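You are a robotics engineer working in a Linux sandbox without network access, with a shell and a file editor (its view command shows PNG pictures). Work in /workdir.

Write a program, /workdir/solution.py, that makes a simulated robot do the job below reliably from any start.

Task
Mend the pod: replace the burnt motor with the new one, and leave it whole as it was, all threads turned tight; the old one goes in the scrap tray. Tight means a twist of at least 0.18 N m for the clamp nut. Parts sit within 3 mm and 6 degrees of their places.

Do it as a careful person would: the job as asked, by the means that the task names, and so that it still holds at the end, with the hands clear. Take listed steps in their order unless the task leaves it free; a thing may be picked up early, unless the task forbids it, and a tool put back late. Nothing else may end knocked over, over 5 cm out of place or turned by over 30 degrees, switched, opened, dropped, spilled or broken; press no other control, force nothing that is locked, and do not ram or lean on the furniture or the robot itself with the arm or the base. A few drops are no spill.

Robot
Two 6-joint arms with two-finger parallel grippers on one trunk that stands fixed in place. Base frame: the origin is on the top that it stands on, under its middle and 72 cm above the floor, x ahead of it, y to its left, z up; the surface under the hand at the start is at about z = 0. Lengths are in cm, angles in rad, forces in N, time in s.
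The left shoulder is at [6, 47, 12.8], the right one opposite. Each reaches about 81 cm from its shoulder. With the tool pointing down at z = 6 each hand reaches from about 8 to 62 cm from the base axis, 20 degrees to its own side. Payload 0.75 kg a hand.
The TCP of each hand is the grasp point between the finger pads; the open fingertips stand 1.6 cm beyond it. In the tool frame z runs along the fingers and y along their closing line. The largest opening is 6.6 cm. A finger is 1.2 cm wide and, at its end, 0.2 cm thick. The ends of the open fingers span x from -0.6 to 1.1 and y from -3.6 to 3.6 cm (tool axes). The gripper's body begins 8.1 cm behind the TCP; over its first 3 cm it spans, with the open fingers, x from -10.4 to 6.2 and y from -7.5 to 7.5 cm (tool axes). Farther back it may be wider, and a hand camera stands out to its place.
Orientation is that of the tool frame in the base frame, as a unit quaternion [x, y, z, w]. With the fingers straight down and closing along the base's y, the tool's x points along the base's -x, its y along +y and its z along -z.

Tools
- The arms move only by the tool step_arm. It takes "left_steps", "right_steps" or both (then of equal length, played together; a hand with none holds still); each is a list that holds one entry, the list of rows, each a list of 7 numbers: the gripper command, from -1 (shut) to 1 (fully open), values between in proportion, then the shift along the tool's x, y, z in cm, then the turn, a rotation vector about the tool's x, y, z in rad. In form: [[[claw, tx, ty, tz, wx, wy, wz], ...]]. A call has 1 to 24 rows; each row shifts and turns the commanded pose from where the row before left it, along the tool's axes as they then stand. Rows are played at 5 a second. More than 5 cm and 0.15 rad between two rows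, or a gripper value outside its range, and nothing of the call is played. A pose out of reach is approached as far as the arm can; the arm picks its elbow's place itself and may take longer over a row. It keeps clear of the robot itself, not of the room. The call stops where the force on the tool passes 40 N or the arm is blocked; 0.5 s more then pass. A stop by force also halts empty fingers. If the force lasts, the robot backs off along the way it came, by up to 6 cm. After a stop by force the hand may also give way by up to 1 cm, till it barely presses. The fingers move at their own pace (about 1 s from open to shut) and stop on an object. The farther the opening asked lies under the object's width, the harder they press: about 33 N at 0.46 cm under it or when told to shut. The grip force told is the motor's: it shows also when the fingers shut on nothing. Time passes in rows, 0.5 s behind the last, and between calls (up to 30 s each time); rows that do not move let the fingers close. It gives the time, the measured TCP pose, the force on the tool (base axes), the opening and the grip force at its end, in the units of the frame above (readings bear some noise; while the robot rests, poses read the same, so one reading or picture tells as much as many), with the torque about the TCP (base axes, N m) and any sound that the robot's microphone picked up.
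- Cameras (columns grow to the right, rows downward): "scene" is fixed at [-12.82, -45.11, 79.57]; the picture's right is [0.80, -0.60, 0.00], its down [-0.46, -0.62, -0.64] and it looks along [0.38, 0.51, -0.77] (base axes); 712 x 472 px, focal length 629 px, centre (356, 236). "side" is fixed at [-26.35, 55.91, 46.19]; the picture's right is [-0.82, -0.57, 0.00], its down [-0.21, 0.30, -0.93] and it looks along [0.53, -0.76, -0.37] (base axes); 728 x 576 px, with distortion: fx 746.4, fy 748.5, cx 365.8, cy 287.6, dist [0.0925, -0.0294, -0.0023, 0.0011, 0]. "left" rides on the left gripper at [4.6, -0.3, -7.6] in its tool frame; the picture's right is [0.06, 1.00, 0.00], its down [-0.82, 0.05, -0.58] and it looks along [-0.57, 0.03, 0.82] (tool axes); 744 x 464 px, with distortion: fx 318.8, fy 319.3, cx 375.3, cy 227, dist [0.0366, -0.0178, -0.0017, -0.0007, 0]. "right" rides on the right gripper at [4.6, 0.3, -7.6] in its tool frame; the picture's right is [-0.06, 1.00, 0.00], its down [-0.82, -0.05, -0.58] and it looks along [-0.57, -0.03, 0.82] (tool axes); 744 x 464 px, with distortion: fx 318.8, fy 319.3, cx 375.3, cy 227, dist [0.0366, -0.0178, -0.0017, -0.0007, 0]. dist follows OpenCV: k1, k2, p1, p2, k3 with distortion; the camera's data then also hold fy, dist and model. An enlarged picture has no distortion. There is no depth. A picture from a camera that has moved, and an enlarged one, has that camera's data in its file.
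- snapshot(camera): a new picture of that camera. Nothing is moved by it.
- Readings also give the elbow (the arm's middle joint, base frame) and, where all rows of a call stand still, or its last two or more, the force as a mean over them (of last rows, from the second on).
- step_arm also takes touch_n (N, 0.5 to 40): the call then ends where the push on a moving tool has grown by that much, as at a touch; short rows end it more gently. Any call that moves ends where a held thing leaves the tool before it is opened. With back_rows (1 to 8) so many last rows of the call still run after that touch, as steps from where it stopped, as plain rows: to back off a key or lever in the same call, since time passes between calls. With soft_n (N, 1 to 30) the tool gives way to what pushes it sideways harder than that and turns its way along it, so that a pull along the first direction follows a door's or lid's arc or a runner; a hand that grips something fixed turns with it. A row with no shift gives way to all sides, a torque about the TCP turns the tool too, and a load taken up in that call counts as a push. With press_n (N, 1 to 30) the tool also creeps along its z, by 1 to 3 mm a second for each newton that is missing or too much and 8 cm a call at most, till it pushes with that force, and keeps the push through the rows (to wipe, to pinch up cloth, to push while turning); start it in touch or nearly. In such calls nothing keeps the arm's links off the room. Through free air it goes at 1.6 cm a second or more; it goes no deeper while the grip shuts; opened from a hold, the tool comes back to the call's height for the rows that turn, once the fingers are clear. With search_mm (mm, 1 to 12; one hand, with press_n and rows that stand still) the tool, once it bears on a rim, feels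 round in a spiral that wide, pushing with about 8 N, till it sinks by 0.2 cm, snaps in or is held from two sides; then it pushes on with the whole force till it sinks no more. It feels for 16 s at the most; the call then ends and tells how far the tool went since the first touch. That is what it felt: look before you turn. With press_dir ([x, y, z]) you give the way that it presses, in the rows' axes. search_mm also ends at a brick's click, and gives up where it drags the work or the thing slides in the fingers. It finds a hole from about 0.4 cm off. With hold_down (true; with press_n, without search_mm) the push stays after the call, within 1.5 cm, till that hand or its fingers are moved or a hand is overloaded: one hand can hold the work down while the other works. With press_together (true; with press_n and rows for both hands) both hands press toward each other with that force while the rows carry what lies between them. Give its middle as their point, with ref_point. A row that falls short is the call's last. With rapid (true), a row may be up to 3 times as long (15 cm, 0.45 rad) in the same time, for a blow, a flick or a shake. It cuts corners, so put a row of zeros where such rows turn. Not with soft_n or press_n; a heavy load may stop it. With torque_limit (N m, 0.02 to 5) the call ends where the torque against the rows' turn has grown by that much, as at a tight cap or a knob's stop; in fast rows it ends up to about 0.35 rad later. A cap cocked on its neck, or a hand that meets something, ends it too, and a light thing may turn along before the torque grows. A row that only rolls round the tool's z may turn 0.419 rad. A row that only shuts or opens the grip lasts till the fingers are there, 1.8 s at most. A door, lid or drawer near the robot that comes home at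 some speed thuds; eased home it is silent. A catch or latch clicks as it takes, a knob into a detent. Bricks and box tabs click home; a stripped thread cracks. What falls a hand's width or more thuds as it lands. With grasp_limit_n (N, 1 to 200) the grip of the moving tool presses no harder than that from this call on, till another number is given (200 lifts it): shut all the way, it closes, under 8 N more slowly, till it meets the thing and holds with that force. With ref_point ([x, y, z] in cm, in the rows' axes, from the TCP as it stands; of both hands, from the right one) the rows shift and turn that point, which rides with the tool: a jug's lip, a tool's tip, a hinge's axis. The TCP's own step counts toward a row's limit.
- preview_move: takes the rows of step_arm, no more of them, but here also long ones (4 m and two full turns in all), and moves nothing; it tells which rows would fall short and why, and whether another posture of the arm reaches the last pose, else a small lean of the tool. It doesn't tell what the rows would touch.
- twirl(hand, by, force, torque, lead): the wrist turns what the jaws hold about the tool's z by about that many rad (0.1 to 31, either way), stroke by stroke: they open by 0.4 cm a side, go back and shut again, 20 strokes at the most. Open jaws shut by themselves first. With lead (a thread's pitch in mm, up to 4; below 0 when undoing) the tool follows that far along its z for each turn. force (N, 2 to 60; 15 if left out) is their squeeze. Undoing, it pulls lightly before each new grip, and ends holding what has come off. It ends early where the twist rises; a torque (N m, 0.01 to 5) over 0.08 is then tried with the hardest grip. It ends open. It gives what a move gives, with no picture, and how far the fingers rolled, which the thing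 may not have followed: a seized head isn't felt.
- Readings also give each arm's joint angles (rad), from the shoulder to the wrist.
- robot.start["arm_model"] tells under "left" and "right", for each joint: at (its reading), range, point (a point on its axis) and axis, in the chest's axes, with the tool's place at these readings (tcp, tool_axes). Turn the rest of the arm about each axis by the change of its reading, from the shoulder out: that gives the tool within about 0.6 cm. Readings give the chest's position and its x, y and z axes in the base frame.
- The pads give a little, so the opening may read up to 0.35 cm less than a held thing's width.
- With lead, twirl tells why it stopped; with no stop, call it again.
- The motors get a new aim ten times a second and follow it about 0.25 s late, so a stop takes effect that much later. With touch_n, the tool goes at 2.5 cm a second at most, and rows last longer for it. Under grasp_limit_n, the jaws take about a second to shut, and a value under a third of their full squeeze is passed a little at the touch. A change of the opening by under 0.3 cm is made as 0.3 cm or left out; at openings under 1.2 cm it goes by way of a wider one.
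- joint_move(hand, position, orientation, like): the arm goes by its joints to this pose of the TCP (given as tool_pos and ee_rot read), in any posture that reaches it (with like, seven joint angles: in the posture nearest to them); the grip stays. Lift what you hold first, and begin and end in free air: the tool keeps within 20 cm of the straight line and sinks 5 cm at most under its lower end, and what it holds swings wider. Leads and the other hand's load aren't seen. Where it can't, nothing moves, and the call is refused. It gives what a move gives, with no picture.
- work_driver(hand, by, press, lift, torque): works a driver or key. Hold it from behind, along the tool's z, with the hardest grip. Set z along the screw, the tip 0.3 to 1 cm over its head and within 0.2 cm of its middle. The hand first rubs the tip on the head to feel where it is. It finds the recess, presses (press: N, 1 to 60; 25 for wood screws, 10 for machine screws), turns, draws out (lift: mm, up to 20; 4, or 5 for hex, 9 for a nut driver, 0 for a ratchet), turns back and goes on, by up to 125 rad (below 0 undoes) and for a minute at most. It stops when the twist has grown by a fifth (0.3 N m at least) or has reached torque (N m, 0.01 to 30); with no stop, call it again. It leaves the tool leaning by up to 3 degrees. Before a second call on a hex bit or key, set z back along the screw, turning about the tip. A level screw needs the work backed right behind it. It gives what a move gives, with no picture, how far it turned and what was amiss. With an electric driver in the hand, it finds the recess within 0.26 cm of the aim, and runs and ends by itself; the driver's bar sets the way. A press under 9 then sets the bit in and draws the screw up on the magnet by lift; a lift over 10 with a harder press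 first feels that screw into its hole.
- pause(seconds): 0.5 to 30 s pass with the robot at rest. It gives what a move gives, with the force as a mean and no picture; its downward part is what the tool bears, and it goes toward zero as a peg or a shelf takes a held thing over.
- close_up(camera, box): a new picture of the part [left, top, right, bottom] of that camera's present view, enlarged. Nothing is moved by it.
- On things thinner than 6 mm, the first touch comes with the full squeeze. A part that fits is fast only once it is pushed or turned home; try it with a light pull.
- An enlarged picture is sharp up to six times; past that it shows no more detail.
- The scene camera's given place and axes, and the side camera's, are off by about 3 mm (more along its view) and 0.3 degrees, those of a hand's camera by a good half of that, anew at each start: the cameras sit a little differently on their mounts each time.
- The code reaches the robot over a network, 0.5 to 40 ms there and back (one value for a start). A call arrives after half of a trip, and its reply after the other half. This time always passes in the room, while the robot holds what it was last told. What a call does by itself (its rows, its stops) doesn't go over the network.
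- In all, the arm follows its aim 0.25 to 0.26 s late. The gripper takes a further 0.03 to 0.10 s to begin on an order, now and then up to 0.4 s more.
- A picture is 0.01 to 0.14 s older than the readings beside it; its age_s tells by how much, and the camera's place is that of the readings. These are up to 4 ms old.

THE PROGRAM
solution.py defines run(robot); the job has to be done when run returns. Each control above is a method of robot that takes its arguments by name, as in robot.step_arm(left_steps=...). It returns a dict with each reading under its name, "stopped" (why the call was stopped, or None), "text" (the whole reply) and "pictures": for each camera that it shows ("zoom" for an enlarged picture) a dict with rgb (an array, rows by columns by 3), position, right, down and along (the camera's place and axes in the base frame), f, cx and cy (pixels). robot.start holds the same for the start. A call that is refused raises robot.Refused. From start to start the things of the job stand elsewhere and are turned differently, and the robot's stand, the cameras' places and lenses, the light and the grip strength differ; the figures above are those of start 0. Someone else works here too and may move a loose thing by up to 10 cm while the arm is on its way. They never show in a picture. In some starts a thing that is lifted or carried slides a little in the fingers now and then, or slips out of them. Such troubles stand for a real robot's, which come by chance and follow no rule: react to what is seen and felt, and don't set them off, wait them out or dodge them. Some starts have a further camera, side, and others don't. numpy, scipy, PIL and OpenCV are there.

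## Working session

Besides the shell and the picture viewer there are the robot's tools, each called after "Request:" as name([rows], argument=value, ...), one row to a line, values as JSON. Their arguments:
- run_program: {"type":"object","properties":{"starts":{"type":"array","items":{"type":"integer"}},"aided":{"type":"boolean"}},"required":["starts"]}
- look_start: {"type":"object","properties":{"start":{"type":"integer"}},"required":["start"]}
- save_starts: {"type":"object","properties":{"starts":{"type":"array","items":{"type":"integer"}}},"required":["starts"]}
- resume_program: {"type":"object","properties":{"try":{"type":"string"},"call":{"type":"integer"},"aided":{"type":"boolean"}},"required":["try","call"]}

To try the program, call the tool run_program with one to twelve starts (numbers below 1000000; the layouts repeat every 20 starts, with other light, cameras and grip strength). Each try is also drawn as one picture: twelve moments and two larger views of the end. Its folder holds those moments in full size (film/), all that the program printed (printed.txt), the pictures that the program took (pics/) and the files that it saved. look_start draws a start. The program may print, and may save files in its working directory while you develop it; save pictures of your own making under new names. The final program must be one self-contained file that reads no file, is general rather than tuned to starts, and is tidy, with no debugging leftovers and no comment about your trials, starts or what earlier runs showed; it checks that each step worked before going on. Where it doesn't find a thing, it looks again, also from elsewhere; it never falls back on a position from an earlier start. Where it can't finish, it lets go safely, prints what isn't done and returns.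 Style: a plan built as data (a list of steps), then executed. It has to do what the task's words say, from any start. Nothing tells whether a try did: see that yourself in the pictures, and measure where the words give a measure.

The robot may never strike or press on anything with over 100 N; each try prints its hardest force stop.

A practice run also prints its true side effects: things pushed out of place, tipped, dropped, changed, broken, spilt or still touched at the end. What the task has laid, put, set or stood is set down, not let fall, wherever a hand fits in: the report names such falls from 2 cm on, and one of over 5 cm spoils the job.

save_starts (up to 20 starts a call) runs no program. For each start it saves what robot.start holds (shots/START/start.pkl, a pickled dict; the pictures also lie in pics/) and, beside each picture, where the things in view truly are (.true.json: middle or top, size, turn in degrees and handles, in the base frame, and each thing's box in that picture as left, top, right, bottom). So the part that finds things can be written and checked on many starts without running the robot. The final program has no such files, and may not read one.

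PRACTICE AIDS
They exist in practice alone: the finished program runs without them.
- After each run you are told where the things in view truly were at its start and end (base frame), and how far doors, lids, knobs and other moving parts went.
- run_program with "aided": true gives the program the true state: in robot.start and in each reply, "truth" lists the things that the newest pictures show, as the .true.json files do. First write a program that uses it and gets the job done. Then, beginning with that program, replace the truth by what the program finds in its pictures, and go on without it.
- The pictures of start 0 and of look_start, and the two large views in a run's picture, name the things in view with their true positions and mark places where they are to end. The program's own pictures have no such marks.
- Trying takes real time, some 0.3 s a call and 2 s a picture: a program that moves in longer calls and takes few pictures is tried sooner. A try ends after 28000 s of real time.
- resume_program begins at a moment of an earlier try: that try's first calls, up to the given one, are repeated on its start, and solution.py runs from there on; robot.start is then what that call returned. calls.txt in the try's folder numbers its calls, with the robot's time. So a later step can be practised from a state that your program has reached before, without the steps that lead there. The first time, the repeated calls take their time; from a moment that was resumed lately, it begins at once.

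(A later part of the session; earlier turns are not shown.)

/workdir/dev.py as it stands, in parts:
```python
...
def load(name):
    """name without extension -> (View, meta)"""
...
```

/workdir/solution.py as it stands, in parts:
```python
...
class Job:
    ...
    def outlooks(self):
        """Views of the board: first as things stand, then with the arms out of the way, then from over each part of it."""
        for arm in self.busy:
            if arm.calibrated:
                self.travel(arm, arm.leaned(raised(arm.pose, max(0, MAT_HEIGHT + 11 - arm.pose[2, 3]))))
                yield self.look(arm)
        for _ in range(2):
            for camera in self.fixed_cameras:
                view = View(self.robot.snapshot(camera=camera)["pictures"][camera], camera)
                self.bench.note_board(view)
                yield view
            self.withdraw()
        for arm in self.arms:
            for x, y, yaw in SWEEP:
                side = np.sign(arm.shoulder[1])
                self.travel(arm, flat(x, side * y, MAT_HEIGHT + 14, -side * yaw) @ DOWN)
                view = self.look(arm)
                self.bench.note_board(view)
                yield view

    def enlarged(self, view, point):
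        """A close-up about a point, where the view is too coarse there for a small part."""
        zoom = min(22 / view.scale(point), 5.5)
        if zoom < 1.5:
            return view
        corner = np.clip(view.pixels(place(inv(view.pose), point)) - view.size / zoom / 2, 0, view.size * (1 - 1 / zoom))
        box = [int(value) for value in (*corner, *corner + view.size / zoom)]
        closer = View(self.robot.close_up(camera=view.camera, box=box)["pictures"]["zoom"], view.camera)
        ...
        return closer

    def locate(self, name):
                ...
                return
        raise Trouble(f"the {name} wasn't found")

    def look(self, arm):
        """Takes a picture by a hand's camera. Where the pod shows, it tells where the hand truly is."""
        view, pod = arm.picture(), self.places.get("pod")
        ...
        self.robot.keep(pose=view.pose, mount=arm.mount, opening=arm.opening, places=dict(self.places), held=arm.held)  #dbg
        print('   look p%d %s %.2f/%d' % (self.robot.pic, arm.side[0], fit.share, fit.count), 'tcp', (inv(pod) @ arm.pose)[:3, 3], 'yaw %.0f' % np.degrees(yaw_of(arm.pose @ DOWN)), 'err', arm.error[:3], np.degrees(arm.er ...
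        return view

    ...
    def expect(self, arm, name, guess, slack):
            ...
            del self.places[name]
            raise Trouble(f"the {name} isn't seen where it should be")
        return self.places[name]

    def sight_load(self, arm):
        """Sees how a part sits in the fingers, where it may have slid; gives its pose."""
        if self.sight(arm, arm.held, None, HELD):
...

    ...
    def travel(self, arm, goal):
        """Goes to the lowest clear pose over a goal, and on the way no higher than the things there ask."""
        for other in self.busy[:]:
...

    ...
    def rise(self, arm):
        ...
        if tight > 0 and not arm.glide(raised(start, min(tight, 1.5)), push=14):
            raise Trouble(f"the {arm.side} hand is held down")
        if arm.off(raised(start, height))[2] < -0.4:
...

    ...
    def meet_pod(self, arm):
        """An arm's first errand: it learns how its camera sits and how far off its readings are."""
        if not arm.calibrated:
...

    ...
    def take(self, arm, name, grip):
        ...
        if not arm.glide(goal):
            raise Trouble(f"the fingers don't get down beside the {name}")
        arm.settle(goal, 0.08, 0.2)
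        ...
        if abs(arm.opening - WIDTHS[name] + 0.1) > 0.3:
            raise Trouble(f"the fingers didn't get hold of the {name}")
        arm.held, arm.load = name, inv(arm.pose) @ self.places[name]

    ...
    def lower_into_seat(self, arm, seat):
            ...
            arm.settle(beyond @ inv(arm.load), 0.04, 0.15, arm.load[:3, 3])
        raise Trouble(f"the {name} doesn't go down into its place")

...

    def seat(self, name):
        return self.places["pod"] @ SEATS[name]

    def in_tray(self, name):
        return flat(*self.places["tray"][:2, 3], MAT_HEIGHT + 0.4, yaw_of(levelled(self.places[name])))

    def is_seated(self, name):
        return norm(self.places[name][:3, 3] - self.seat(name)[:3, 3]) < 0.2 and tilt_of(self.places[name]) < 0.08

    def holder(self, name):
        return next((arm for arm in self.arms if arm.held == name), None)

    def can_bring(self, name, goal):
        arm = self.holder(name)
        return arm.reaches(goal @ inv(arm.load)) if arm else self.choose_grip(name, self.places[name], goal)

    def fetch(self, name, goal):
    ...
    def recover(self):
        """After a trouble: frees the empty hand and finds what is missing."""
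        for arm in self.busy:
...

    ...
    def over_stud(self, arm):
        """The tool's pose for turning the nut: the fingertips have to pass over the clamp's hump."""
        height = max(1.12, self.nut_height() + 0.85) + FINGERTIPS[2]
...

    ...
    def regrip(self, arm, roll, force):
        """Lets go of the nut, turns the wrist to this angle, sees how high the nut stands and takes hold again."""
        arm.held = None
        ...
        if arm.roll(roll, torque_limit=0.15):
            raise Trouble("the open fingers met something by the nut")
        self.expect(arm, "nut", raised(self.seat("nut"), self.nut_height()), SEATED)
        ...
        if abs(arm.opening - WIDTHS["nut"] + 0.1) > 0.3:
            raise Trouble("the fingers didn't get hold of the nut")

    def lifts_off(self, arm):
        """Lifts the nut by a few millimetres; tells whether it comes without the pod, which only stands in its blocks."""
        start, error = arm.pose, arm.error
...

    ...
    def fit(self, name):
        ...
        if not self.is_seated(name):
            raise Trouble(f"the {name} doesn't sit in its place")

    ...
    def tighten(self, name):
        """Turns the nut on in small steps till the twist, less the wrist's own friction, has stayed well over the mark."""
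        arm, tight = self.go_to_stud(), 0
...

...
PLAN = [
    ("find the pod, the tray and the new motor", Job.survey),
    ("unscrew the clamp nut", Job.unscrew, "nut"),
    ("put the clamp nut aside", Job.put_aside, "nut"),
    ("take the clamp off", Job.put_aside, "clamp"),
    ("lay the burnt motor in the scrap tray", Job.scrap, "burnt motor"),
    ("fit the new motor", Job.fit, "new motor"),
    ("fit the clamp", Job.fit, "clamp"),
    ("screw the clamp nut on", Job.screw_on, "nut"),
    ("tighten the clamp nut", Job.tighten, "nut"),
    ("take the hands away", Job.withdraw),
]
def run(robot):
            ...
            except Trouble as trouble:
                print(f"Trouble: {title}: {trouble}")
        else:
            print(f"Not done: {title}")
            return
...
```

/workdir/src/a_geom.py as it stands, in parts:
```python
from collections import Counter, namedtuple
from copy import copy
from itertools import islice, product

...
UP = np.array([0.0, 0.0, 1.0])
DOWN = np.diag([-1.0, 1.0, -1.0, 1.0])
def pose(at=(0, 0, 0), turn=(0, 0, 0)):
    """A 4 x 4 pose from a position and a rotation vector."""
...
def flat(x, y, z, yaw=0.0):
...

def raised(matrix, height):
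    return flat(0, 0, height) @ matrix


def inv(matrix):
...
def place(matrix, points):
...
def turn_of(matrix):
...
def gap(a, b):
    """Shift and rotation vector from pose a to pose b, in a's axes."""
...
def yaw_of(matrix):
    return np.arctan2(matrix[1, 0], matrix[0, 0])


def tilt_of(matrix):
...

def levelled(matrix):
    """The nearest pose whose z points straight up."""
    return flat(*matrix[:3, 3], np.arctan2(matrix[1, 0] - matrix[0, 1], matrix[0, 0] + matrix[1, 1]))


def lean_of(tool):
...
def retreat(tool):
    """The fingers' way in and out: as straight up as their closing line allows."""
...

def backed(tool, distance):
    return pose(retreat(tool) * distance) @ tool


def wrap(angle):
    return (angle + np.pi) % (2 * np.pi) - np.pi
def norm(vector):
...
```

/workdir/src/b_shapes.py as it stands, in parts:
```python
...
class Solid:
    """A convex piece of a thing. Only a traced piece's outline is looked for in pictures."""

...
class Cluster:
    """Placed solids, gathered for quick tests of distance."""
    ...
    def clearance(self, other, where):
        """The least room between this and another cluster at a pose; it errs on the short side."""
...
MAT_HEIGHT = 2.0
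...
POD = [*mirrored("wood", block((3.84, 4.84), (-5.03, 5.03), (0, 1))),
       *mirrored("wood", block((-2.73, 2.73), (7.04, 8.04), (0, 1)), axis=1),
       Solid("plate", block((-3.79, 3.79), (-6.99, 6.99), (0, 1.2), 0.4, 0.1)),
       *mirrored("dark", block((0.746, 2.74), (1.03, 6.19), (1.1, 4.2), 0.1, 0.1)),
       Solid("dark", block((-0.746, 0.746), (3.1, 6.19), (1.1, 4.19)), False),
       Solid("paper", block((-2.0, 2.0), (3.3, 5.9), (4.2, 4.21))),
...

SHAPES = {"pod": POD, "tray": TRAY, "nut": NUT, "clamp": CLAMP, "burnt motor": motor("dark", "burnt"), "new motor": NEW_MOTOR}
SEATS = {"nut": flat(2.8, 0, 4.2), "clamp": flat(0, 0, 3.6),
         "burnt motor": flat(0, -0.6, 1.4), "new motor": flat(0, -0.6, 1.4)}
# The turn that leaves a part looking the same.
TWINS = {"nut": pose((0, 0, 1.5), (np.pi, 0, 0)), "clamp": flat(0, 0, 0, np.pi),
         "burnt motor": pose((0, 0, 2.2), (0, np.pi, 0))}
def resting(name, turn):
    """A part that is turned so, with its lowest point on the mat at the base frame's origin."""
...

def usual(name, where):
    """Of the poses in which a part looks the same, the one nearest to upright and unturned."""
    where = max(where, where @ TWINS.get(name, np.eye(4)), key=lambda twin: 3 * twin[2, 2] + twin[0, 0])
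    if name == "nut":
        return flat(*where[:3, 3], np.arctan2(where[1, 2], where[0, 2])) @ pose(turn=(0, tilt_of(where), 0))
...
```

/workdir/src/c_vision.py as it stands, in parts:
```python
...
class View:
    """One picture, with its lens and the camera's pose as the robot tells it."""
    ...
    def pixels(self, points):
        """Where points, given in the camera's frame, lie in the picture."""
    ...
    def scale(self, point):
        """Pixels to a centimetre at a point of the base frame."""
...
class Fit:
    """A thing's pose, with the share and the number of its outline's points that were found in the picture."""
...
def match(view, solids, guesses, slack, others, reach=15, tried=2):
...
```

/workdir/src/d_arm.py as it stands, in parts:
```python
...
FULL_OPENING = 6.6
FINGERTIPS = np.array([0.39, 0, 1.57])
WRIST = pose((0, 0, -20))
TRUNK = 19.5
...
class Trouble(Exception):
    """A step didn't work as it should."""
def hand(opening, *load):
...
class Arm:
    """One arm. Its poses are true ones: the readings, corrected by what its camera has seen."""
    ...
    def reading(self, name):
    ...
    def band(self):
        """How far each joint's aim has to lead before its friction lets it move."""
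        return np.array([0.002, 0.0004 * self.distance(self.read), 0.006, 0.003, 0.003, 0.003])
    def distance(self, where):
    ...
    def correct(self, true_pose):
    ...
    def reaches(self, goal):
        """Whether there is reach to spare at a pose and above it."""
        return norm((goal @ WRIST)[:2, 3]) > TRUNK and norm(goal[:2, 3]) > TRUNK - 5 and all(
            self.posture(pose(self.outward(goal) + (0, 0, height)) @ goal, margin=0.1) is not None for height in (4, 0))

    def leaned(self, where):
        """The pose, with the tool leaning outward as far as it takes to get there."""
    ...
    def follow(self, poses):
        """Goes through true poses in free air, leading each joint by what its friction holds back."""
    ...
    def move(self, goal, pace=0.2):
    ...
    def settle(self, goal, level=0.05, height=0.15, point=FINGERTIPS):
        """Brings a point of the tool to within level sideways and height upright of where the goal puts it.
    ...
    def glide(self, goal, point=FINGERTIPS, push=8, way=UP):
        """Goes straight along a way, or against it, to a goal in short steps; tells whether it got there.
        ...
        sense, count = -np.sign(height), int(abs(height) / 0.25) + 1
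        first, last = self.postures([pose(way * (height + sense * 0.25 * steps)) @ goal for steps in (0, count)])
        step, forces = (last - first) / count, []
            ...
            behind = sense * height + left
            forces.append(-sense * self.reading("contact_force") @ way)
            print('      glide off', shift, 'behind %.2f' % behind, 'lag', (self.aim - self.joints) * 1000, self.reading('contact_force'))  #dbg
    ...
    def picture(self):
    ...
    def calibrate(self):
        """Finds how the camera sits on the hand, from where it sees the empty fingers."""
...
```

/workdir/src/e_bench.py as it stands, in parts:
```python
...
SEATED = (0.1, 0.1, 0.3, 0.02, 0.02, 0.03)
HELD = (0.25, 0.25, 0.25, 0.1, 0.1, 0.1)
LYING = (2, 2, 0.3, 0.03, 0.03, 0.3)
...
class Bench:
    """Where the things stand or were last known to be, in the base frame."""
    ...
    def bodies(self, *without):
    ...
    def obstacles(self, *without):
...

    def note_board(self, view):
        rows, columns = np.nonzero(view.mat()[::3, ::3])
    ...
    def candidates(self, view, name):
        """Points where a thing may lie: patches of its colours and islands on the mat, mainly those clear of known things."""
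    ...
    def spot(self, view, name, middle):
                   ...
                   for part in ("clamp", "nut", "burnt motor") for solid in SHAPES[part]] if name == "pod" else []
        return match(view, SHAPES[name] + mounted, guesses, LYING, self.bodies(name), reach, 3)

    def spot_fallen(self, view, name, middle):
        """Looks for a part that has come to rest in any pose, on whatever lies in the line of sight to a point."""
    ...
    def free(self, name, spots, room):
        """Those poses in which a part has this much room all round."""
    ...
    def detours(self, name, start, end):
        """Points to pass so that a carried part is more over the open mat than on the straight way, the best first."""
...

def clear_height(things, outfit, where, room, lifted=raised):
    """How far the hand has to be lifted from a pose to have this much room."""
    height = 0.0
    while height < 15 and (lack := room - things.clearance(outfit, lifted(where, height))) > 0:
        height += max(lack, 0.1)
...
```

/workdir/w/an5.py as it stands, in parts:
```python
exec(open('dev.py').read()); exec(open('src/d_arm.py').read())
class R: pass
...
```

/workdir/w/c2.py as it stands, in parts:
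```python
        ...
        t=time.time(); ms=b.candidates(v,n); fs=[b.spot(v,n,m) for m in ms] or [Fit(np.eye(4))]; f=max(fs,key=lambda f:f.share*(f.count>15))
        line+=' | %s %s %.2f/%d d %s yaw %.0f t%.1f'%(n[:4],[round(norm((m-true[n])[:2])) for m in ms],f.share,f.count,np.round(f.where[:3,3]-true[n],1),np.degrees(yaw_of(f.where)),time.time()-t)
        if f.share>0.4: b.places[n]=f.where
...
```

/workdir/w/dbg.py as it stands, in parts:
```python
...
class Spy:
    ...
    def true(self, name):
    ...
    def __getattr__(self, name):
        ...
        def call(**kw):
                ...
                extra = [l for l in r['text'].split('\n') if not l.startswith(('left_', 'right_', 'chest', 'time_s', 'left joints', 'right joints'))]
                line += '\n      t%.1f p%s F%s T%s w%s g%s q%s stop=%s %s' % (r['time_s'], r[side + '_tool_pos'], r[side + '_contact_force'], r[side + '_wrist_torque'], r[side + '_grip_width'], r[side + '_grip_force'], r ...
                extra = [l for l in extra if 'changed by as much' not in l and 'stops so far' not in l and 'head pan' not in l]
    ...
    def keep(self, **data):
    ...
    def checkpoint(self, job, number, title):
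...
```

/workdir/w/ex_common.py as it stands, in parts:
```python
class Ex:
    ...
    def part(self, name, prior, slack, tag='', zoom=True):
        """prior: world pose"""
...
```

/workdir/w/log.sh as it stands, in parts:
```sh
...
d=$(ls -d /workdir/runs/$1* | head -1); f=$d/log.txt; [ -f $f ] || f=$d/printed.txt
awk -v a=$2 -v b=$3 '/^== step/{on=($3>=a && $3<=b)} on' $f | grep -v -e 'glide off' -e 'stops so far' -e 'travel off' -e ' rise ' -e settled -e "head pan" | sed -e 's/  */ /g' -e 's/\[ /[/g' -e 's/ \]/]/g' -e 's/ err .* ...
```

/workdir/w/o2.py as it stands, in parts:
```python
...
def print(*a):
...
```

```bash
cd /workdir && python3 - <<'EOF'
import re
def sub(path, a, b):
    s = open(path).read(); assert a in s, (path, a); open(path, 'w').write(s.replace(a, b))
sub('src/a_geom.py', '''def raised(matrix, height):
    return flat(0, 0, height) @ matrix
''', '''def raised(matrix, height, way=UP):
    return pose(way * height) @ matrix
''')
sub('src/a_geom.py', '''def backed(tool, distance):
    return pose(retreat(tool) * distance) @ tool


''', '')
sub('src/a_geom.py', '''def levelled(matrix):
    """The nearest pose whose z points straight up."""
    return flat(*matrix[:3, 3], np.arctan2(matrix[1, 0] - matrix[0, 1], matrix[0, 0] + matrix[1, 1]))
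''', '''def levelled(matrix):
    """The nearest pose whose z points straight up."""
    return flat(*matrix[:3, 3], yaw_of(matrix))
''')
sub('src/a_geom.py', '''    return np.arctan2(matrix[1, 0], matrix[0, 0])
''', '''    return np.arctan2(matrix[1, 0] - matrix[0, 1], matrix[0, 0] + matrix[1, 1])
''')
sub('src/a_geom.py', 'from collections import Counter, namedtuple', 'from collections import namedtuple')
sub('src/b_shapes.py', '''def usual(name, where):
    """Of the poses in which a part looks the same, the one nearest to upright and unturned."""
    where = max(where, where @ TWINS.get(name, np.eye(4)), key=lambda twin: 3 * twin[2, 2] + twin[0, 0])
''', '''def usual(name, where, last):
    """Of the poses in which a part looks the same, the one nearest to upright and to its last pose."""
    where = max(where, where @ TWINS.get(name, np.eye(4)), key=lambda twin: 3 * twin[2, 2] + twin[:3, 0] @ last[:3, 0])
''')
sub('src/d_arm.py', "[pose(way * (height + sense * 0.25 * steps)) @ goal for steps in (0, count)]", "[raised(goal, height + sense * 0.25 * steps, way) for steps in (0, count)]")
sub('src/d_arm.py', '''        return norm((goal @ WRIST)[:2, 3]) > TRUNK and norm(goal[:2, 3]) > TRUNK - 5 and all(
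''', '''        wrist = goal @ WRIST
        return norm(wrist[:2, 3]) > TRUNK and norm(goal[:2, 3]) > TRUNK - 5 and self.distance(wrist) < 60 and all(
''')
sub('src/e_bench.py', 'room, lifted=raised):', 'room, way=UP):')
sub('src/e_bench.py', 'lifted(where, height)', 'raised(where, height, way)')
sub('src/e_bench.py', '''        return match(view, SHAPES[name] + mounted, guesses, LYING, self.bodies(name), reach, 3)
''', '''        fit = match(view, SHAPES[name] + mounted, guesses, LYING, self.bodies(name), reach, 3)
        return Fit(flat(*fit.where[:2, 3], MAT_HEIGHT, yaw_of(fit.where)), fit.share, fit.count)

    def spot_seated(self, view, name):
        heights = (0, THREAD / 2, THREAD) if name == "nut" else (0,)
        return match(view, SHAPES[name], [raised(self.seat(name), height) for height in heights], SEATED, self.bodies(name), 6)
''')
sub('src/e_bench.py', '''    def note_board(self, view):''', '''    def seat(self, name):
        return self.places["pod"] @ SEATS[name]

    def is_seated(self, name):
        off = gap(self.seat(name), self.places[name])
        return norm(off[:3]) < 0.2 and (tilt_of(self.places[name]) if name == "nut" else norm(off[3:])) < 0.08

    def destination(self, name, where):
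        """The pose that a part has to be brought to from the given one."""
        if name == "burnt motor":
            return flat(*self.places["tray"][:2, 3], MAT_HEIGHT + 0.4, yaw_of(where))
        if name == "nut":
            return raised(flat(*self.seat(name)[:3, 3], yaw_of(where)), THREAD - 0.05)
        return self.seat(name) @ pose((0, -0.03 * (name == "clamp"), 0))

    def note_board(self, view):''')
sub('src/b_shapes.py', '''# The turn that leaves a part''', '''# How high the nut stands over its seat where it leaves the thread.
THREAD = 0.6
# The turn that leaves a part''')
EOF
cat > src/f_job.py <<'EOF'

# ---------------------------------------------------------------- the job

Grip = namedtuple("Grip", "tool width cost")


def pinch(at, spin, roll, lean, depth):
    """The tool's pose with the fingertips at a point or deeper, turned from straight down by angles in degrees."""
    return pose(at, Rotation.from_euler("ZXY", (spin, roll, lean), True).as_rotvec()) @ DOWN @ pose((0, 0, depth) - FINGERTIPS)


NUT_WIDTH = 2.54
MOTOR_GRIPS = [Grip(pinch((0, along, 1.1), spin, roll, lean, 0.5), 2.2 if abs(roll) == 90 else 2.8,
                    abs(lean) / 40 + abs(along + 0.6) / 3 + (spin < 0) / 2 + abs(roll) / 20)
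               for spin, lean, along in product((90, -90), range(-30, 31, 10), (-1.35, -1.0, -0.6))
               for roll in (0, 20, -20, 40, -40, 90, -90, 140, -140, 180)]
# The ways to hold each part, in its own frame.
GRIPS = {
    "nut": [Grip(pinch((0, 0, 0.75), spin, 0, lean, (lean / 100) ** 2), NUT_WIDTH, abs(lean) / 40)
            for spin, lean in product(range(0, 360, 30), range(-80, 81, 20))],
    "clamp": [Grip(pinch((along, 0, 0.3 if along else 0.78), spin, 0, lean, 0.3 * (abs(lean) > 50)), 2.0,
                   spin / 100 + abs(lean) / 40 + abs(along))
              for spin, lean, along in product((0, 180), range(-160, 181, 20), (0, 2.2, -2.2))]
    + [Grip(pinch((0, 0, 0.7), spin, roll, lean, 0.3), 1.4, 3 + abs(lean) / 40)
       for spin, roll, lean in product((0, 180), (90, -90), range(-60, 61, 20))],
    "burnt motor": MOTOR_GRIPS, "new motor": MOTOR_GRIPS}
# Heights over its seat at which a part is looked at and lined up on its way down.
STAGES = {"nut": (1.9, 1.15), "clamp": (2.5, 1.75), "new motor": (2.7, 1.4)}
# Where each hand looks from when it searches the board: x, y to its own side, and how far it is turned inward.
SWEEP = [(24, 24, 0.0), (22, 8, 0.3), (30, 12, 1.6), (36, 16, 2.4), (36, 24, -1.2)]
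TCP = np.zeros(3)
STROKE = 2.9
SQUEEZE = 30


class Job:
    def __init__(self, robot):
        self.robot, self.bench = robot, Bench()
        self.places = self.bench.places
        self.arms = [Arm(robot, side) for side in ("left", "right")]
        self.fixed_cameras = [camera for camera in ("scene", "side") if camera in robot.start["pictures"]]
        self.busy = list(self.arms)
        self.missing = set()
        self.doubts = {name: [] for name in SHAPES}
        self.failed_grips = []

    # ---- finding things

    def outlooks(self):
        """Views of the board: first as things stand, then with the arms out of the way, then from over each part of it."""
        for parked, camera in product((False, True), self.fixed_cameras):
            if parked:
                self.withdraw()
            view = View(self.robot.snapshot(camera=camera)["pictures"][camera], camera)
            self.bench.note_board(view)
            yield view
        for arm, (x, y, yaw) in product(self.arms, SWEEP):
            side = np.sign(arm.shoulder[1])
            self.travel(arm, flat(x, side * y, MAT_HEIGHT + 14, -side * yaw) @ DOWN)
            view = self.look(arm)
            self.bench.note_board(view)
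            yield view

    def circle(self, name, where):
        """Views from over a place, to three sides; after each miss they are turned another way."""
        arm = self.nearer_arm(where)
        self.meet_pod(arm)
        point = where[:2, 3] * max(1, (TRUNK + 2) / norm(where[:2, 3]))
        first = np.arctan2(*arm.outward(where)[1::-1]) + (0, 0.7, -0.7)[len(self.doubts[name]) % 3]
        for turn in (0, 2.1, -2.1):
            self.travel(arm, arm.leaned(flat(*point, MAT_HEIGHT + 11, first + turn) @ DOWN))
            arm.grip(FULL_OPENING)
            yield self.look(arm)

    def enlarged(self, view, point):
        """A close-up about a point, where the view is too coarse there for a small part."""
        zoom = min(22 / view.scale(point), 5.5)
        if zoom < 1.7:
            return view
        corner = np.clip(view.pixels(place(inv(view.pose), point)) - view.size / zoom / 2, 0, view.size * (1 - 1 / zoom))
        box = [int(value) for value in (*corner, *corner + view.size / zoom)]
        closer = View(self.robot.close_up(camera=view.camera, box=box)["pictures"]["zoom"], view.camera)
        closer.pose, closer.foreground = view.pose, view.foreground
        return closer

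    def likeliest(self, name, fits, least):
        """The pose of the best fit, if it is good enough. It counts less where the thing was missed before."""
        def worth(fit):
            return fit.share * (fit.count > 30) - 0.15 * sum(norm(fit.where[:3, 3] - point) < 1.5 for point in self.doubts[name])

        best = max(fits, key=worth, default=Fit(None))
        return best.where if best.count and worth(best) > least else None

    def seek(self, name, views, astray):
        """A thing's pose as some views show it, or None. A part that went astray may also be seated or have fallen."""
        glimpses, fits = [], []
        for view in views:
            for middle in self.bench.candidates(view, name):
                glimpses.append((self.enlarged(view, middle) if name in SEATS else view, name, middle))
                fits.append(self.bench.spot(*glimpses[-1]))
            if astray:
                fits.append(self.bench.spot_seated(view, name))
            print('   spot', name, view.camera, 'p%s' % self.robot.pic, ['%.2f/%d' % (fit.share, fit.count) for fit in fits])  #dbg
            if (where := self.likeliest(name, fits, 0.8)) is not None:
                return where
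        if astray:
            fits += [fit for glimpse in glimpses for fit in self.bench.spot_fallen(*glimpse)]
        return self.likeliest(name, fits, 0.6)

    def locate(self, name):
        """Finds a thing. A part that went astray is first sought where it was last, and has to be seen from close by."""
        astray = name in SEATS and name in self.missing
        where = self.seek(name, self.circle(name, self.places[name]), True) if astray else None
        views = self.outlooks()
        while where is None:
            if not (view := next(views, None)):
                self.doubts[name].append(np.zeros(3))
                raise Trouble(f"the {name} wasn't found")
            where = self.seek(name, [view], astray)
            if astray and where is not None:
                where = self.seek(name, self.circle(name, where), True)
        self.places[name] = usual(name, where, self.places[name]) if astray else where
        self.missing.discard(name)
        print('   LOCATE', name, (inv(self.places['pod']) @ self.places[name])[:3, 3], 'yaw %.0f tilt %.0f' % tuple(np.degrees([yaw_of(self.places[name]), tilt_of(self.places[name])])), self.robot.true(name))  #dbg

    # ---- looking from close by

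    def look(self, arm):
        """Takes a picture by a hand's camera. Where the pod shows, it tells where the hand truly is."""
        view, pod = arm.picture(), self.places.get("pod")
        if pod is None:
            return view
        if arm.held:
            self.places[arm.held] = arm.pose @ arm.load
        tries = [([pod], 12, 1)]
        if norm(arm.pose[:2, 3] - pod[:2, 3]) < 9 or not arm.calibrated:
            tries.append(([pod @ flat(0, 0, z, yaw) for z in (-0.7, 0, 0.7) for yaw in (-0.07, 0, 0.07)], 48, 3))
        for guesses, reach, tried in tries:
            fit = match(view, POD, guesses, (0.7, 0.7, 0.7, 0.03, 0.03, 0.03), self.bench.bodies("pod"), reach, tried)
            if fit.share > 0.6 and fit.count > 110:
                arm.correct(pod @ inv(fit.where) @ arm.pose)
                view.pose, view.anchored = arm.pose @ arm.mount, True
                break
        self.robot.keep(pose=view.pose, mount=arm.mount, opening=arm.opening, places=dict(self.places), held=arm.held, board=self.bench.board)  #dbg
        print('   look p%d %s %.2f/%d' % (self.robot.pic, arm.side[0], fit.share, fit.count), 'tcp', (inv(pod) @ arm.pose)[:3, 3], 'yaw %.0f' % np.degrees(yaw_of(arm.pose @ DOWN)), 'err', arm.error[:3], np.degrees(arm.error[3:]), 'w', arm.opening)  #dbg
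        return view

    def sight(self, arm, name, guess, slack):
        """Looks for a thing near a guessed pose, or in the fingers; tells whether it is there and notes just where."""
        view = self.look(arm)
        guess = arm.pose @ arm.load if guess is None else guess
        fit = match(view, SHAPES[name], [guess], slack, self.bench.bodies(name), 9 if slack is SEATED else 36, 3)
        self.robot.keep(part=(name, fit.where), guess=guess, slack=slack)  #dbg
        print('   sight', name, '%.2f/%d' % (fit.share, fit.count), 'moved', fit.where[:3, 3] - guess[:3, 3], np.degrees(turn_of(fit.where @ inv(guess))), 'in pod', (inv(self.places['pod']) @ fit.where)[:3, 3], np.degrees(turn_of(inv(self.places['pod']) @ fit.where)), '|', self.robot.true(name))  #dbg
        if fit.share < (0.6 if name in ("clamp", "tray") else 0.45) or fit.count < 25:
            return False
        self.places[name] = fit.where
        return True

    def expect(self, arm, name, guess, slack):
        if not self.sight(arm, name, guess, slack):
            self.miss(name)
        self.doubts[name].clear()

    def miss(self, name):
        self.missing.add(name)
        self.doubts[name].append(self.places[name][:3, 3])
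        raise Trouble(f"the {name} isn't seen where it should be")

    def sight_load(self, arm):
        """Sees how a part sits in the fingers, where it may have slid; gives its pose."""
        if self.sight(arm, arm.held, None, HELD):
            arm.load = inv(arm.pose) @ self.places[arm.held]
        return arm.pose @ arm.load

    # ---- moving

    def nearer_arm(self, where):
        return min(self.arms, key=lambda arm: arm.distance(where))

    def travel(self, arm, goal):
        """Goes to the lowest clear pose over a goal, and on the way no higher than the things there ask."""
        for other in self.busy[:]:
            if other is not arm:
                self.park(other)
        self.busy = [arm]
        self.cross(arm, goal, 1.5)

    def cross(self, arm, goal, pace):
        things, outfit, room = self.bench.obstacles(arm.held), arm.outfit(), 1.2 if arm.held else 2.0
        self.rise(arm)
        way = arm.way(arm.leaned(raised(goal, clear_height(things, outfit, goal, room))), pace)
        levels = np.array([where[2, 3] for where in way])
        needed = levels + [clear_height(things, outfit, where, room) for where in way]
        needed = np.minimum(np.maximum.accumulate(needed), np.maximum.accumulate(needed[::-1])[::-1])
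        arm.follow([arm.leaned(raised(where, lift)) for where, lift in zip(way, needed - levels)])
        print('   travel off', arm.off(way[-1]))  #dbg

    def rise(self, arm):
        """Goes up till the hand and what it holds are clear of everything."""
        things, outfit, start = self.bench.obstacles(arm.held), arm.outfit(), arm.pose
        way = UP if arm.held else retreat(start)
        tight, height = (clear_height(things, outfit, start, room, way) for room in (0.45, 1.2 if arm.held else 2.0))
        if tight > 0 and not arm.glide(raised(start, min(tight, 1.5), way), push=14, way=way):
            raise Trouble(f"the {arm.side} hand is held down")
        if arm.off(raised(start, height, way)) @ way < -0.4:
            arm.move(arm.leaned(raised(start, height, way)), 0.3)
        if height > 0.4: print('   rise', round(height, 2), arm.off(raised(start, height, way)), arm.reading('contact_force'))  #dbg

    def carry(self, arm, goal):
        """Brings the held part to over a goal, low and round the pod rather than over it."""
        tool = goal @ inv(arm.load)
        halfway = goal @ pose(turn=gap(goal, arm.pose @ arm.load)[3:] / 2)
        vias = (pose((*point - goal[:2, 3], MAT_HEIGHT + 1 - goal[2, 3])) @ halfway @ inv(arm.load)
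                for point in self.bench.detours(arm.held, arm.pose[:2, 3], goal[:2, 3]))
        for via in islice((via for via in vias if arm.reaches(arm.leaned(via))), 1):
            print('   via', (inv(self.places['pod']) @ via)[:3, 3])  #dbg
            self.travel(arm, via)
        self.travel(arm, tool)

    def park(self, arm):
        if arm.held:
            self.lay_aside(arm)
        self.cross(arm, flat(26, np.sign(arm.shoulder[1]) * 30, 24) @ DOWN, 2.0)
        self.busy.remove(arm)

    def meet_pod(self, arm):
        """An arm's first errand: it learns how its camera sits and how far off its readings are."""
        if not arm.calibrated:
            pod = self.places["pod"]
            outward = arm.outward(pod)[:2]
            point = arm.shoulder[:2] + outward * min(arm.distance(pod) - 3, 50)
            self.travel(arm, flat(*point, MAT_HEIGHT + 11, np.arctan2(*outward[::-1])) @ DOWN)
            self.look(arm)
            arm.calibrate()
            self.look(arm)

    # ---- handling parts

    def choose_grip(self, name, start, through):
        """An arm and a grip that take a part from a pose, and if asked right through to its destination; or None."""
        ends = [start, self.bench.destination(name, start)] if through else [start]
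        things, options = self.bench.obstacles(name), []
        hands = {width: hand(width + 0.8) for width in {grip.width for grip in GRIPS[name]}}
        for grip in GRIPS[name]:
            tools, askew = [end @ grip.tool for end in ends], lean_of(grip.tool)
            if lean_of(tools[0]) > 0.8 or (through and (askew > 0.55 or abs(grip.tool[2, 1]) > 0.1)):
                continue
            room = min(things.clearance(hands[grip.width], raised(tool, height, retreat(tool))) for tool in tools for height in (0, 2))
            cost = (grip.cost - 3 * min(room, 0.3) + 10 * max(0.15 - room, 0) + 4 * max(lean_of(tools[0]) - 0.55, 0)
                    + 3 * max(askew - 1, 0) + sum(norm(gap(tools[0], failed)[3:]) < 0.3 for failed in self.failed_grips))
            for arm in self.arms * bool(room > (0.15 if through else -0.2)):
                reach = max(arm.distance(tool @ WRIST) for tool in tools)
                effort = max(reach - 48, 0) / 8 + (arm not in self.busy) / 3 + norm(gap(arm.pose, tools[0])[3:]) / 20
                options.append((cost + effort, arm, grip))
        options.sort(key=lambda option: option[0])
        return next(((arm, grip) for _, arm, grip in options if all(arm.reaches(end @ grip.tool) for end in ends)), None)

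    def take(self, name):
        """Takes a part up, if it can be in a grip that also serves at its destination; gives the arm that holds it."""
        if holder := next((arm for arm in self.arms if arm.held == name), None):
            return holder
        choice = self.choose_grip(name, self.places[name], True) or self.choose_grip(name, self.places[name], False)
        if not choice:
            self.missing.add(name)
            raise Trouble(f"no hand can get at the {name}")
        arm, grip = choice
        print('  take', name, arm.side, 'width', grip.width, 'cost %.2f' % grip.cost, 'lean %.0f askew %.0f' % tuple(np.degrees([lean_of(self.places[name] @ grip.tool), lean_of(grip.tool)])))  #dbg
        self.meet_pod(arm)
        seated, goal = self.bench.is_seated(name), self.places[name] @ grip.tool
        self.travel(arm, goal)
        arm.grip(grip.width + 0.8)
        way = retreat(goal)
        entry = clear_height(Cluster([(SHAPES[name], self.places[name])]), arm.outfit(), goal, 0.6, way)
        for height in (entry + 1, entry):
            if seated and name == "burnt motor":
                self.look(arm)
            else:
                self.expect(arm, name, self.rested(name), SEATED if seated else LYING if tilt_of(self.places[name]) < 0.1 else HELD)
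            goal = self.rested(name) @ grip.tool
            arm.settle(raised(goal, height, way), 0.07, 0.3)
        self.failed_grips.append(goal)
        self.missing.add(name)
        if not arm.glide(goal, way=way) and arm.off(goal) @ way > 0.3:
            raise Trouble(f"the fingers don't get down beside the {name}")
        arm.settle(goal, 0.08, 0.3)
        print('   settled', arm.off(goal))  #dbg
        arm.grip(0, SQUEEZE)
        if abs(arm.opening - grip.width + 0.1) > 0.3:
            raise Trouble(f"the fingers didn't get hold of the {name}")
        arm.held, arm.load = name, inv(arm.pose) @ self.places[name]
        self.failed_grips.clear()
        self.missing.discard(name)
        return arm

    def rested(self, name):
        return levelled(self.places[name]) if tilt_of(self.places[name]) < 0.1 else self.places[name]

    def let_go(self, arm):
        name, arm.held = arm.held, None
        self.places[name] = arm.pose @ arm.load
        arm.grip(arm.opening + 0.9)

    def goal(self, arm):
        return self.bench.destination(arm.held, arm.pose @ arm.load)

    def fetch(self, name):
        """Takes a part so that it can go to its destination; till it does, it is set down again and taken anew."""
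        for _ in range(5):
            arm = self.take(name)
            tool = self.goal(arm) @ inv(arm.load)
            if (lean_of(tool) < 0.7 and abs(tool[2, 1]) < 0.2 and arm.reaches(tool)
                    and self.bench.obstacles(name).clearance(hand(arm.opening + 0.5), tool) > -0.15):
                return arm
            self.lay_aside(arm)
        raise Trouble(f"no hand can bring the {name} to its place")

    def landings(self, arm):
        """Where a hand can set its part down on the mat: as upright as can be, with room, near, and well within reach."""
        name, tool, goal = arm.held, inv(arm.load), self.goal(arm)
        things, empty, points = self.bench.obstacles(name), hand(arm.opening + 0.5), self.bench.spots()
        costs = (np.mean([norm(points - end[:2, 3]) for end in (arm.pose, goal)], 0) + 2 * np.maximum(TRUNK + 9 - norm(points), 0)
                 + 2 * np.max([norm(points - each.shoulder[:2]) for each in (arm, self.nearer_arm(goal))], 0).clip(46))
        turns = np.radians(np.arange(-135, 181, 45))
        costs = np.add.outer(costs - costs.min(), 4 * np.abs(turns))
        order = np.column_stack(np.unravel_index(np.argsort(costs, None), costs.shape))
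        axis = np.cross(UP, tool[:3, 2])
        for tip in np.unique(np.maximum(lean_of(tool) - np.arange(0.3, 1.4, 0.15), 0)):
            rest = resting(name, pose(turn=axis * tip / max(norm(axis), 1e-6)))
            if Cluster(self.bench.bodies()[:1]).clearance(empty, rest @ tool) > -0.1:
                yaw = yaw_of(arm.pose @ inv(rest @ tool))
                for room in (3.5, 1.8):
                    spots = (flat(*points[k], 0, yaw + turns[j]) @ rest for k, j in order if costs[k, j] < 60 / room)
                    yield from (spot for spot in self.bench.free(name, spots, room)
                                if things.clearance(empty, raised(spot @ tool, 0.6)) > 0.4 and arm.reaches(spot @ tool))

    def lay_aside(self, arm):
        """Sets the held part down on the mat, if it can be at a spot from which it can go on to its destination."""
        spots = self.landings(arm)
        if (first := next(spots, None)) is None:
            raise Trouble(f"there is no room for the {arm.held}")
        onward = (spot for spot in chain([first], islice(spots, 60))
                  if tilt_of(spot) > 0.1 or self.choose_grip(arm.held, spot, True))
        self.set_down(arm, next(onward, first))

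    def set_down(self, arm, goal):
        name = arm.held
        print('  set down', name, (inv(self.places['pod']) @ goal)[:3, 3], 'tilt %.0f lean %.0f' % tuple(np.degrees([tilt_of(goal), lean_of(goal @ inv(arm.load))])))  #dbg
        self.carry(arm, goal)
        self.sight_load(arm)
        arm.settle(raised(goal, 1) @ inv(arm.load), 0.25, 0.4)
        arm.glide(raised(goal, -1.5) @ inv(arm.load), arm.load[:3, 3])
        self.let_go(arm)
        if tilt_of(goal) < 0.1:
            self.expect(arm, name, levelled(self.places[name]), LYING)
        else:
            self.missing.add(name)
            self.recover()

    def insert(self, name):
        """Lines a part up over its place in the pod and lowers it; where it lands on a rim, it is lined up anew."""
        arm = self.fetch(name)
        seat = self.goal(arm)
        self.carry(arm, seat)
        self.sight_load(arm)
        for height in STAGES[name]:
            for _ in range(3):
                arm.settle(raised(seat, height) @ inv(arm.load), 0.04, 0.2, arm.load[:3, 3])
                if norm(self.sight_load(arm)[:2, 3] - seat[:2, 3]) < 0.06:
                    break
        for attempt in range(5):
            arm.glide(raised(seat, -0.8) @ inv(arm.load), arm.load[:3, 3], 9)
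            off = self.sight_load(arm)[:3, 3] - seat[:3, 3]
            if off[2] < (0.5 if name == "new motor" and attempt > 1 else 0.15):
                self.let_go(arm)
                self.expect(arm, name, seat, SEATED)
                return
            print('   blocked', off)  #dbg
            beyond = pose(np.r_[-0.3 * off[:2], off[2] + 0.2]) @ seat
            arm.settle(beyond @ inv(arm.load), 0.04, 0.15, arm.load[:3, 3])
        raise Trouble(f"the {name} doesn't go down into its place")

    def recover(self):
        """After a trouble: frees the empty hand and finds what is missing."""
        for arm in self.busy:
            if arm.held:
                self.places[arm.held] = arm.pose @ arm.load
            if arm.held and arm.opening < 1.0:
                print('   SLIP', arm.held, (inv(self.places['pod']) @ arm.pose @ arm.load)[:3, 3])  #dbg
                self.missing.add(arm.held)
                arm.held = None
            if arm.held == "nut" and self.nut_on_stud():
                arm.held = None
            if not arm.held:
                if arm.claw == -1:
                    arm.grip(arm.opening + 0.9)
                self.rise(arm)
        for name in sorted(self.missing):
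            self.locate(name)

    # ---- the nut

    def nut_height(self):
        return self.places["nut"][2, 3] - self.bench.seat("nut")[2, 3]

    def nut_on_stud(self):
        nut = self.places["nut"]
        return norm(nut[:2, 3] - self.bench.seat("nut")[:2, 3]) < 0.5 and self.nut_height() < THREAD + 0.3 and tilt_of(nut) < 0.2

    def over_stud(self, arm):
        """The tool's pose for turning the nut: the fingertips have to pass over the clamp's hump."""
        height = max(1.12, self.nut_height() + 0.85) + FINGERTIPS[2]
        return raised(flat(*self.bench.seat("nut")[:3, 3], yaw_of(arm.pose @ DOWN)), height) @ DOWN

    def go_to_stud(self):
        """The arm that stands upright at the stud; where none does, the nearer one goes there."""
        arm = self.nearer_arm(self.bench.seat("nut"))
        if norm(arm.off(self.over_stud(arm), TCP) * (1, 1, 0.5)) > 0.6 or lean_of(arm.pose) > 0.1:
            self.meet_pod(arm)
            self.travel(arm, self.over_stud(arm))
            arm.grip(NUT_WIDTH + 0.9)
            self.look(arm)
            arm.settle(raised(self.over_stud(arm), 0.9), 0.07, 0.3, TCP)
        return arm

    def regrip(self, arm, roll, force):
        """Lets go of the nut, turns the wrist to this angle, sees how high the nut stands and takes hold again."""
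        arm.held = None
        arm.grip(NUT_WIDTH + 0.9)
        off = arm.off(self.over_stud(arm), TCP)
        if off[2] < -0.12 or norm(off[:2]) > 0.25:
            arm.settle(self.over_stud(arm), 0.1, 0.1, TCP)
        if arm.roll(roll, torque_limit=0.15):
            raise Trouble("the open fingers met something by the nut")
        self.expect(arm, "nut", raised(self.bench.seat("nut"), self.nut_height()), SEATED)
        arm.settle(self.over_stud(arm), 0.09, 0.1, TCP)
        arm.grip(0, force)
        if abs(arm.opening - NUT_WIDTH + 0.1) > 0.3:
            raise Trouble("the fingers didn't get hold of the nut")

    def lifts_off(self, arm):
        """Lifts the nut by a few millimetres; tells whether it comes without the pod, which only stands in its blocks."""
        start, error, top = arm.pose, arm.error, raised(self.bench.seat("nut"), THREAD)
        arm.grip(0, SQUEEZE)
        arm.held, arm.load = "nut", inv(start) @ top
        arm.glide(raised(start, 0.55), TCP, 7)
        if self.look(arm).anchored and self.sight_load(arm)[2, 3] > top[2, 3] + 0.25:
            return True
        arm.error, arm.held, self.places["nut"] = error, None, top
        arm.glide(start, TCP)
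        return False

    # ---- the steps

    def survey(self):
        for name in ("pod", "tray", "new motor"):
            self.locate(name)
            self.places.update({part: self.bench.seat(part) for part in ("nut", "clamp", "burnt motor")})
        arm = self.nearer_arm(self.bench.seat("nut"))
        arm.calibrated = False
        self.meet_pod(arm)
        if not self.look(arm).anchored:
            self.miss("pod")

    def unscrew(self, name):
        if not self.nut_on_stud():
            return
        arm, high = self.go_to_stud(), 0
        for _ in range(14):
            self.regrip(arm, STROKE, 200 if self.nut_height() < 0.15 else 20)
            high += self.nut_height() > THREAD - 0.17
            if arm.roll(-STROKE, torque_limit=0.9):
                raise Trouble(f"the {name} doesn't turn")
            print('   stroke', arm.off(self.over_stud(arm), np.zeros(3)), arm.reading('contact_force'), arm.reading('wrist_torque'), arm.opening)  #dbg
            if high >= 2 and self.lifts_off(arm):
                self.rise(arm)
                return
        raise Trouble(f"the {name} doesn't come off")

    def put_aside(self, name):
        if self.places[name][2, 3] > MAT_HEIGHT + 0.3 or any(arm.held == name for arm in self.arms):
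            self.lay_aside(self.take(name))

    def scrap(self, name):
        def in_tray():
            spot = place(inv(self.places["tray"]) @ self.places[name], (0, 0, 1.1))
            return np.all(np.abs(spot) < (4, 5, 1.9)) and not any(arm.held for arm in self.arms)

        if not in_tray():
            arm = self.fetch(name)
            self.carry(arm, self.goal(arm))
            self.expect(arm, "tray", self.places["tray"], LYING)
            self.set_down(arm, self.goal(arm))
        if not in_tray():
            raise Trouble(f"the {name} isn't in the tray")

    def fit(self, name):
        if not self.bench.is_seated(name) or any(arm.held == name for arm in self.arms):
            self.insert(name)
        if not self.bench.is_seated(name):
            raise Trouble(f"the {name} doesn't sit in its place")

    def screw_on(self, name):
        if not self.nut_on_stud():
            self.insert(name)
        arm = self.go_to_stud()
        for _ in range(10):
            self.regrip(arm, -STROKE, 12)
            stopped = arm.roll(STROKE, torque_limit=0.12)
            print('   stroke', stopped, arm.joints[5], arm.off(self.over_stud(arm), np.zeros(3)), arm.reading('contact_force'), arm.reading('wrist_torque'), arm.opening)  #dbg
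            if stopped and self.nut_height() < 0.2:
                return
        raise Trouble(f"the {name} doesn't run down")

    def tighten(self, name):
        """Turns the nut on in small steps till the twist, less the wrist's own friction, has stayed well over the mark."""
        arm, twist, tight = self.go_to_stud(), 0.1, 0
        arm.grip(NUT_WIDTH + 0.9)
        arm.roll(-2.7)
        arm.roll(-2.6)
        friction = np.clip(arm.reading("wrist_torque")[2], 0, 0.05)
        print('   friction', arm.reading("wrist_torque"))  #dbg
        self.regrip(arm, -2.5, 200)
        while tight < 25 and arm.joints[5] < 2.5:
            arm.roll(arm.aim[5] + (0.1 if twist < 0.08 else 0.02))
            twist = arm.reading("wrist_torque")[2] - friction
            tight += (twist > 0.21) + 8 * (twist > 0.3)
            print('   tight', arm.joints[5], round(arm.aim[5], 3), arm.reading('contact_force'), arm.reading('wrist_torque'), arm.opening, self.robot.true(name))  #dbg
        arm.roll(arm.joints[5])
        arm.grip(NUT_WIDTH + 0.9)
        self.expect(arm, name, self.bench.seat(name), SEATED)
        if tight < 25 or not self.bench.is_seated(name):
            raise Trouble(f"the {name} isn't tight")

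    def withdraw(self):
        for arm in self.busy[:]:
            self.park(arm)

    def attempt(self, title, step, *things):
        """Does a step, and after a trouble does it again; tells whether it worked."""
        for number in range(8):
            try:
                if number:
                    self.recover()
                step(self, *things)
                return True
            except (Trouble, self.robot.Refused, np.linalg.LinAlgError) as trouble:
                print(f"Trouble: {title}: {trouble}")
        return False


PLAN = [
    ("find the pod, the tray and the new motor", Job.survey),
    ("unscrew the clamp nut", Job.unscrew, "nut"),
    ("put the clamp nut aside", Job.put_aside, "nut"),
    ("take the clamp off", Job.put_aside, "clamp"),
    ("lay the burnt motor in the scrap tray", Job.scrap, "burnt motor"),
    ("fit the new motor", Job.fit, "new motor"),
    ("fit the clamp", Job.fit, "clamp"),
    ("screw the clamp nut on", Job.screw_on, "nut"),
    ("tighten the clamp nut", Job.tighten, "nut"),
    ("take the hands away", Job.withdraw),
]


def run(robot):
    robot = Spy(robot)  #dbg
    job = Job(robot)
    for number, step in enumerate(PLAN):
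        robot.checkpoint(job, number, step[0])  #dbg
        if not job.attempt(*step):
            print("Not done:", "; ".join(title for title, *_ in PLAN[number:-1]))
            job.missing.clear()
            job.attempt(*PLAN[-1])
            return
    print("Done.")
EOF
sed -i 's/from itertools import islice, product/from itertools import chain, islice, product/' src/a_geom.py
grep -n "chain" src/d_arm.py
```

```text
79:        chain, pivots, axes = self.chest, [], []
81:            pivots.append(place(chain, pivot))
82:            axes.append(chain[:3, :3] @ axis)
85:            chain = chain @ hinge
86:        tool = chain @ self.tool
```

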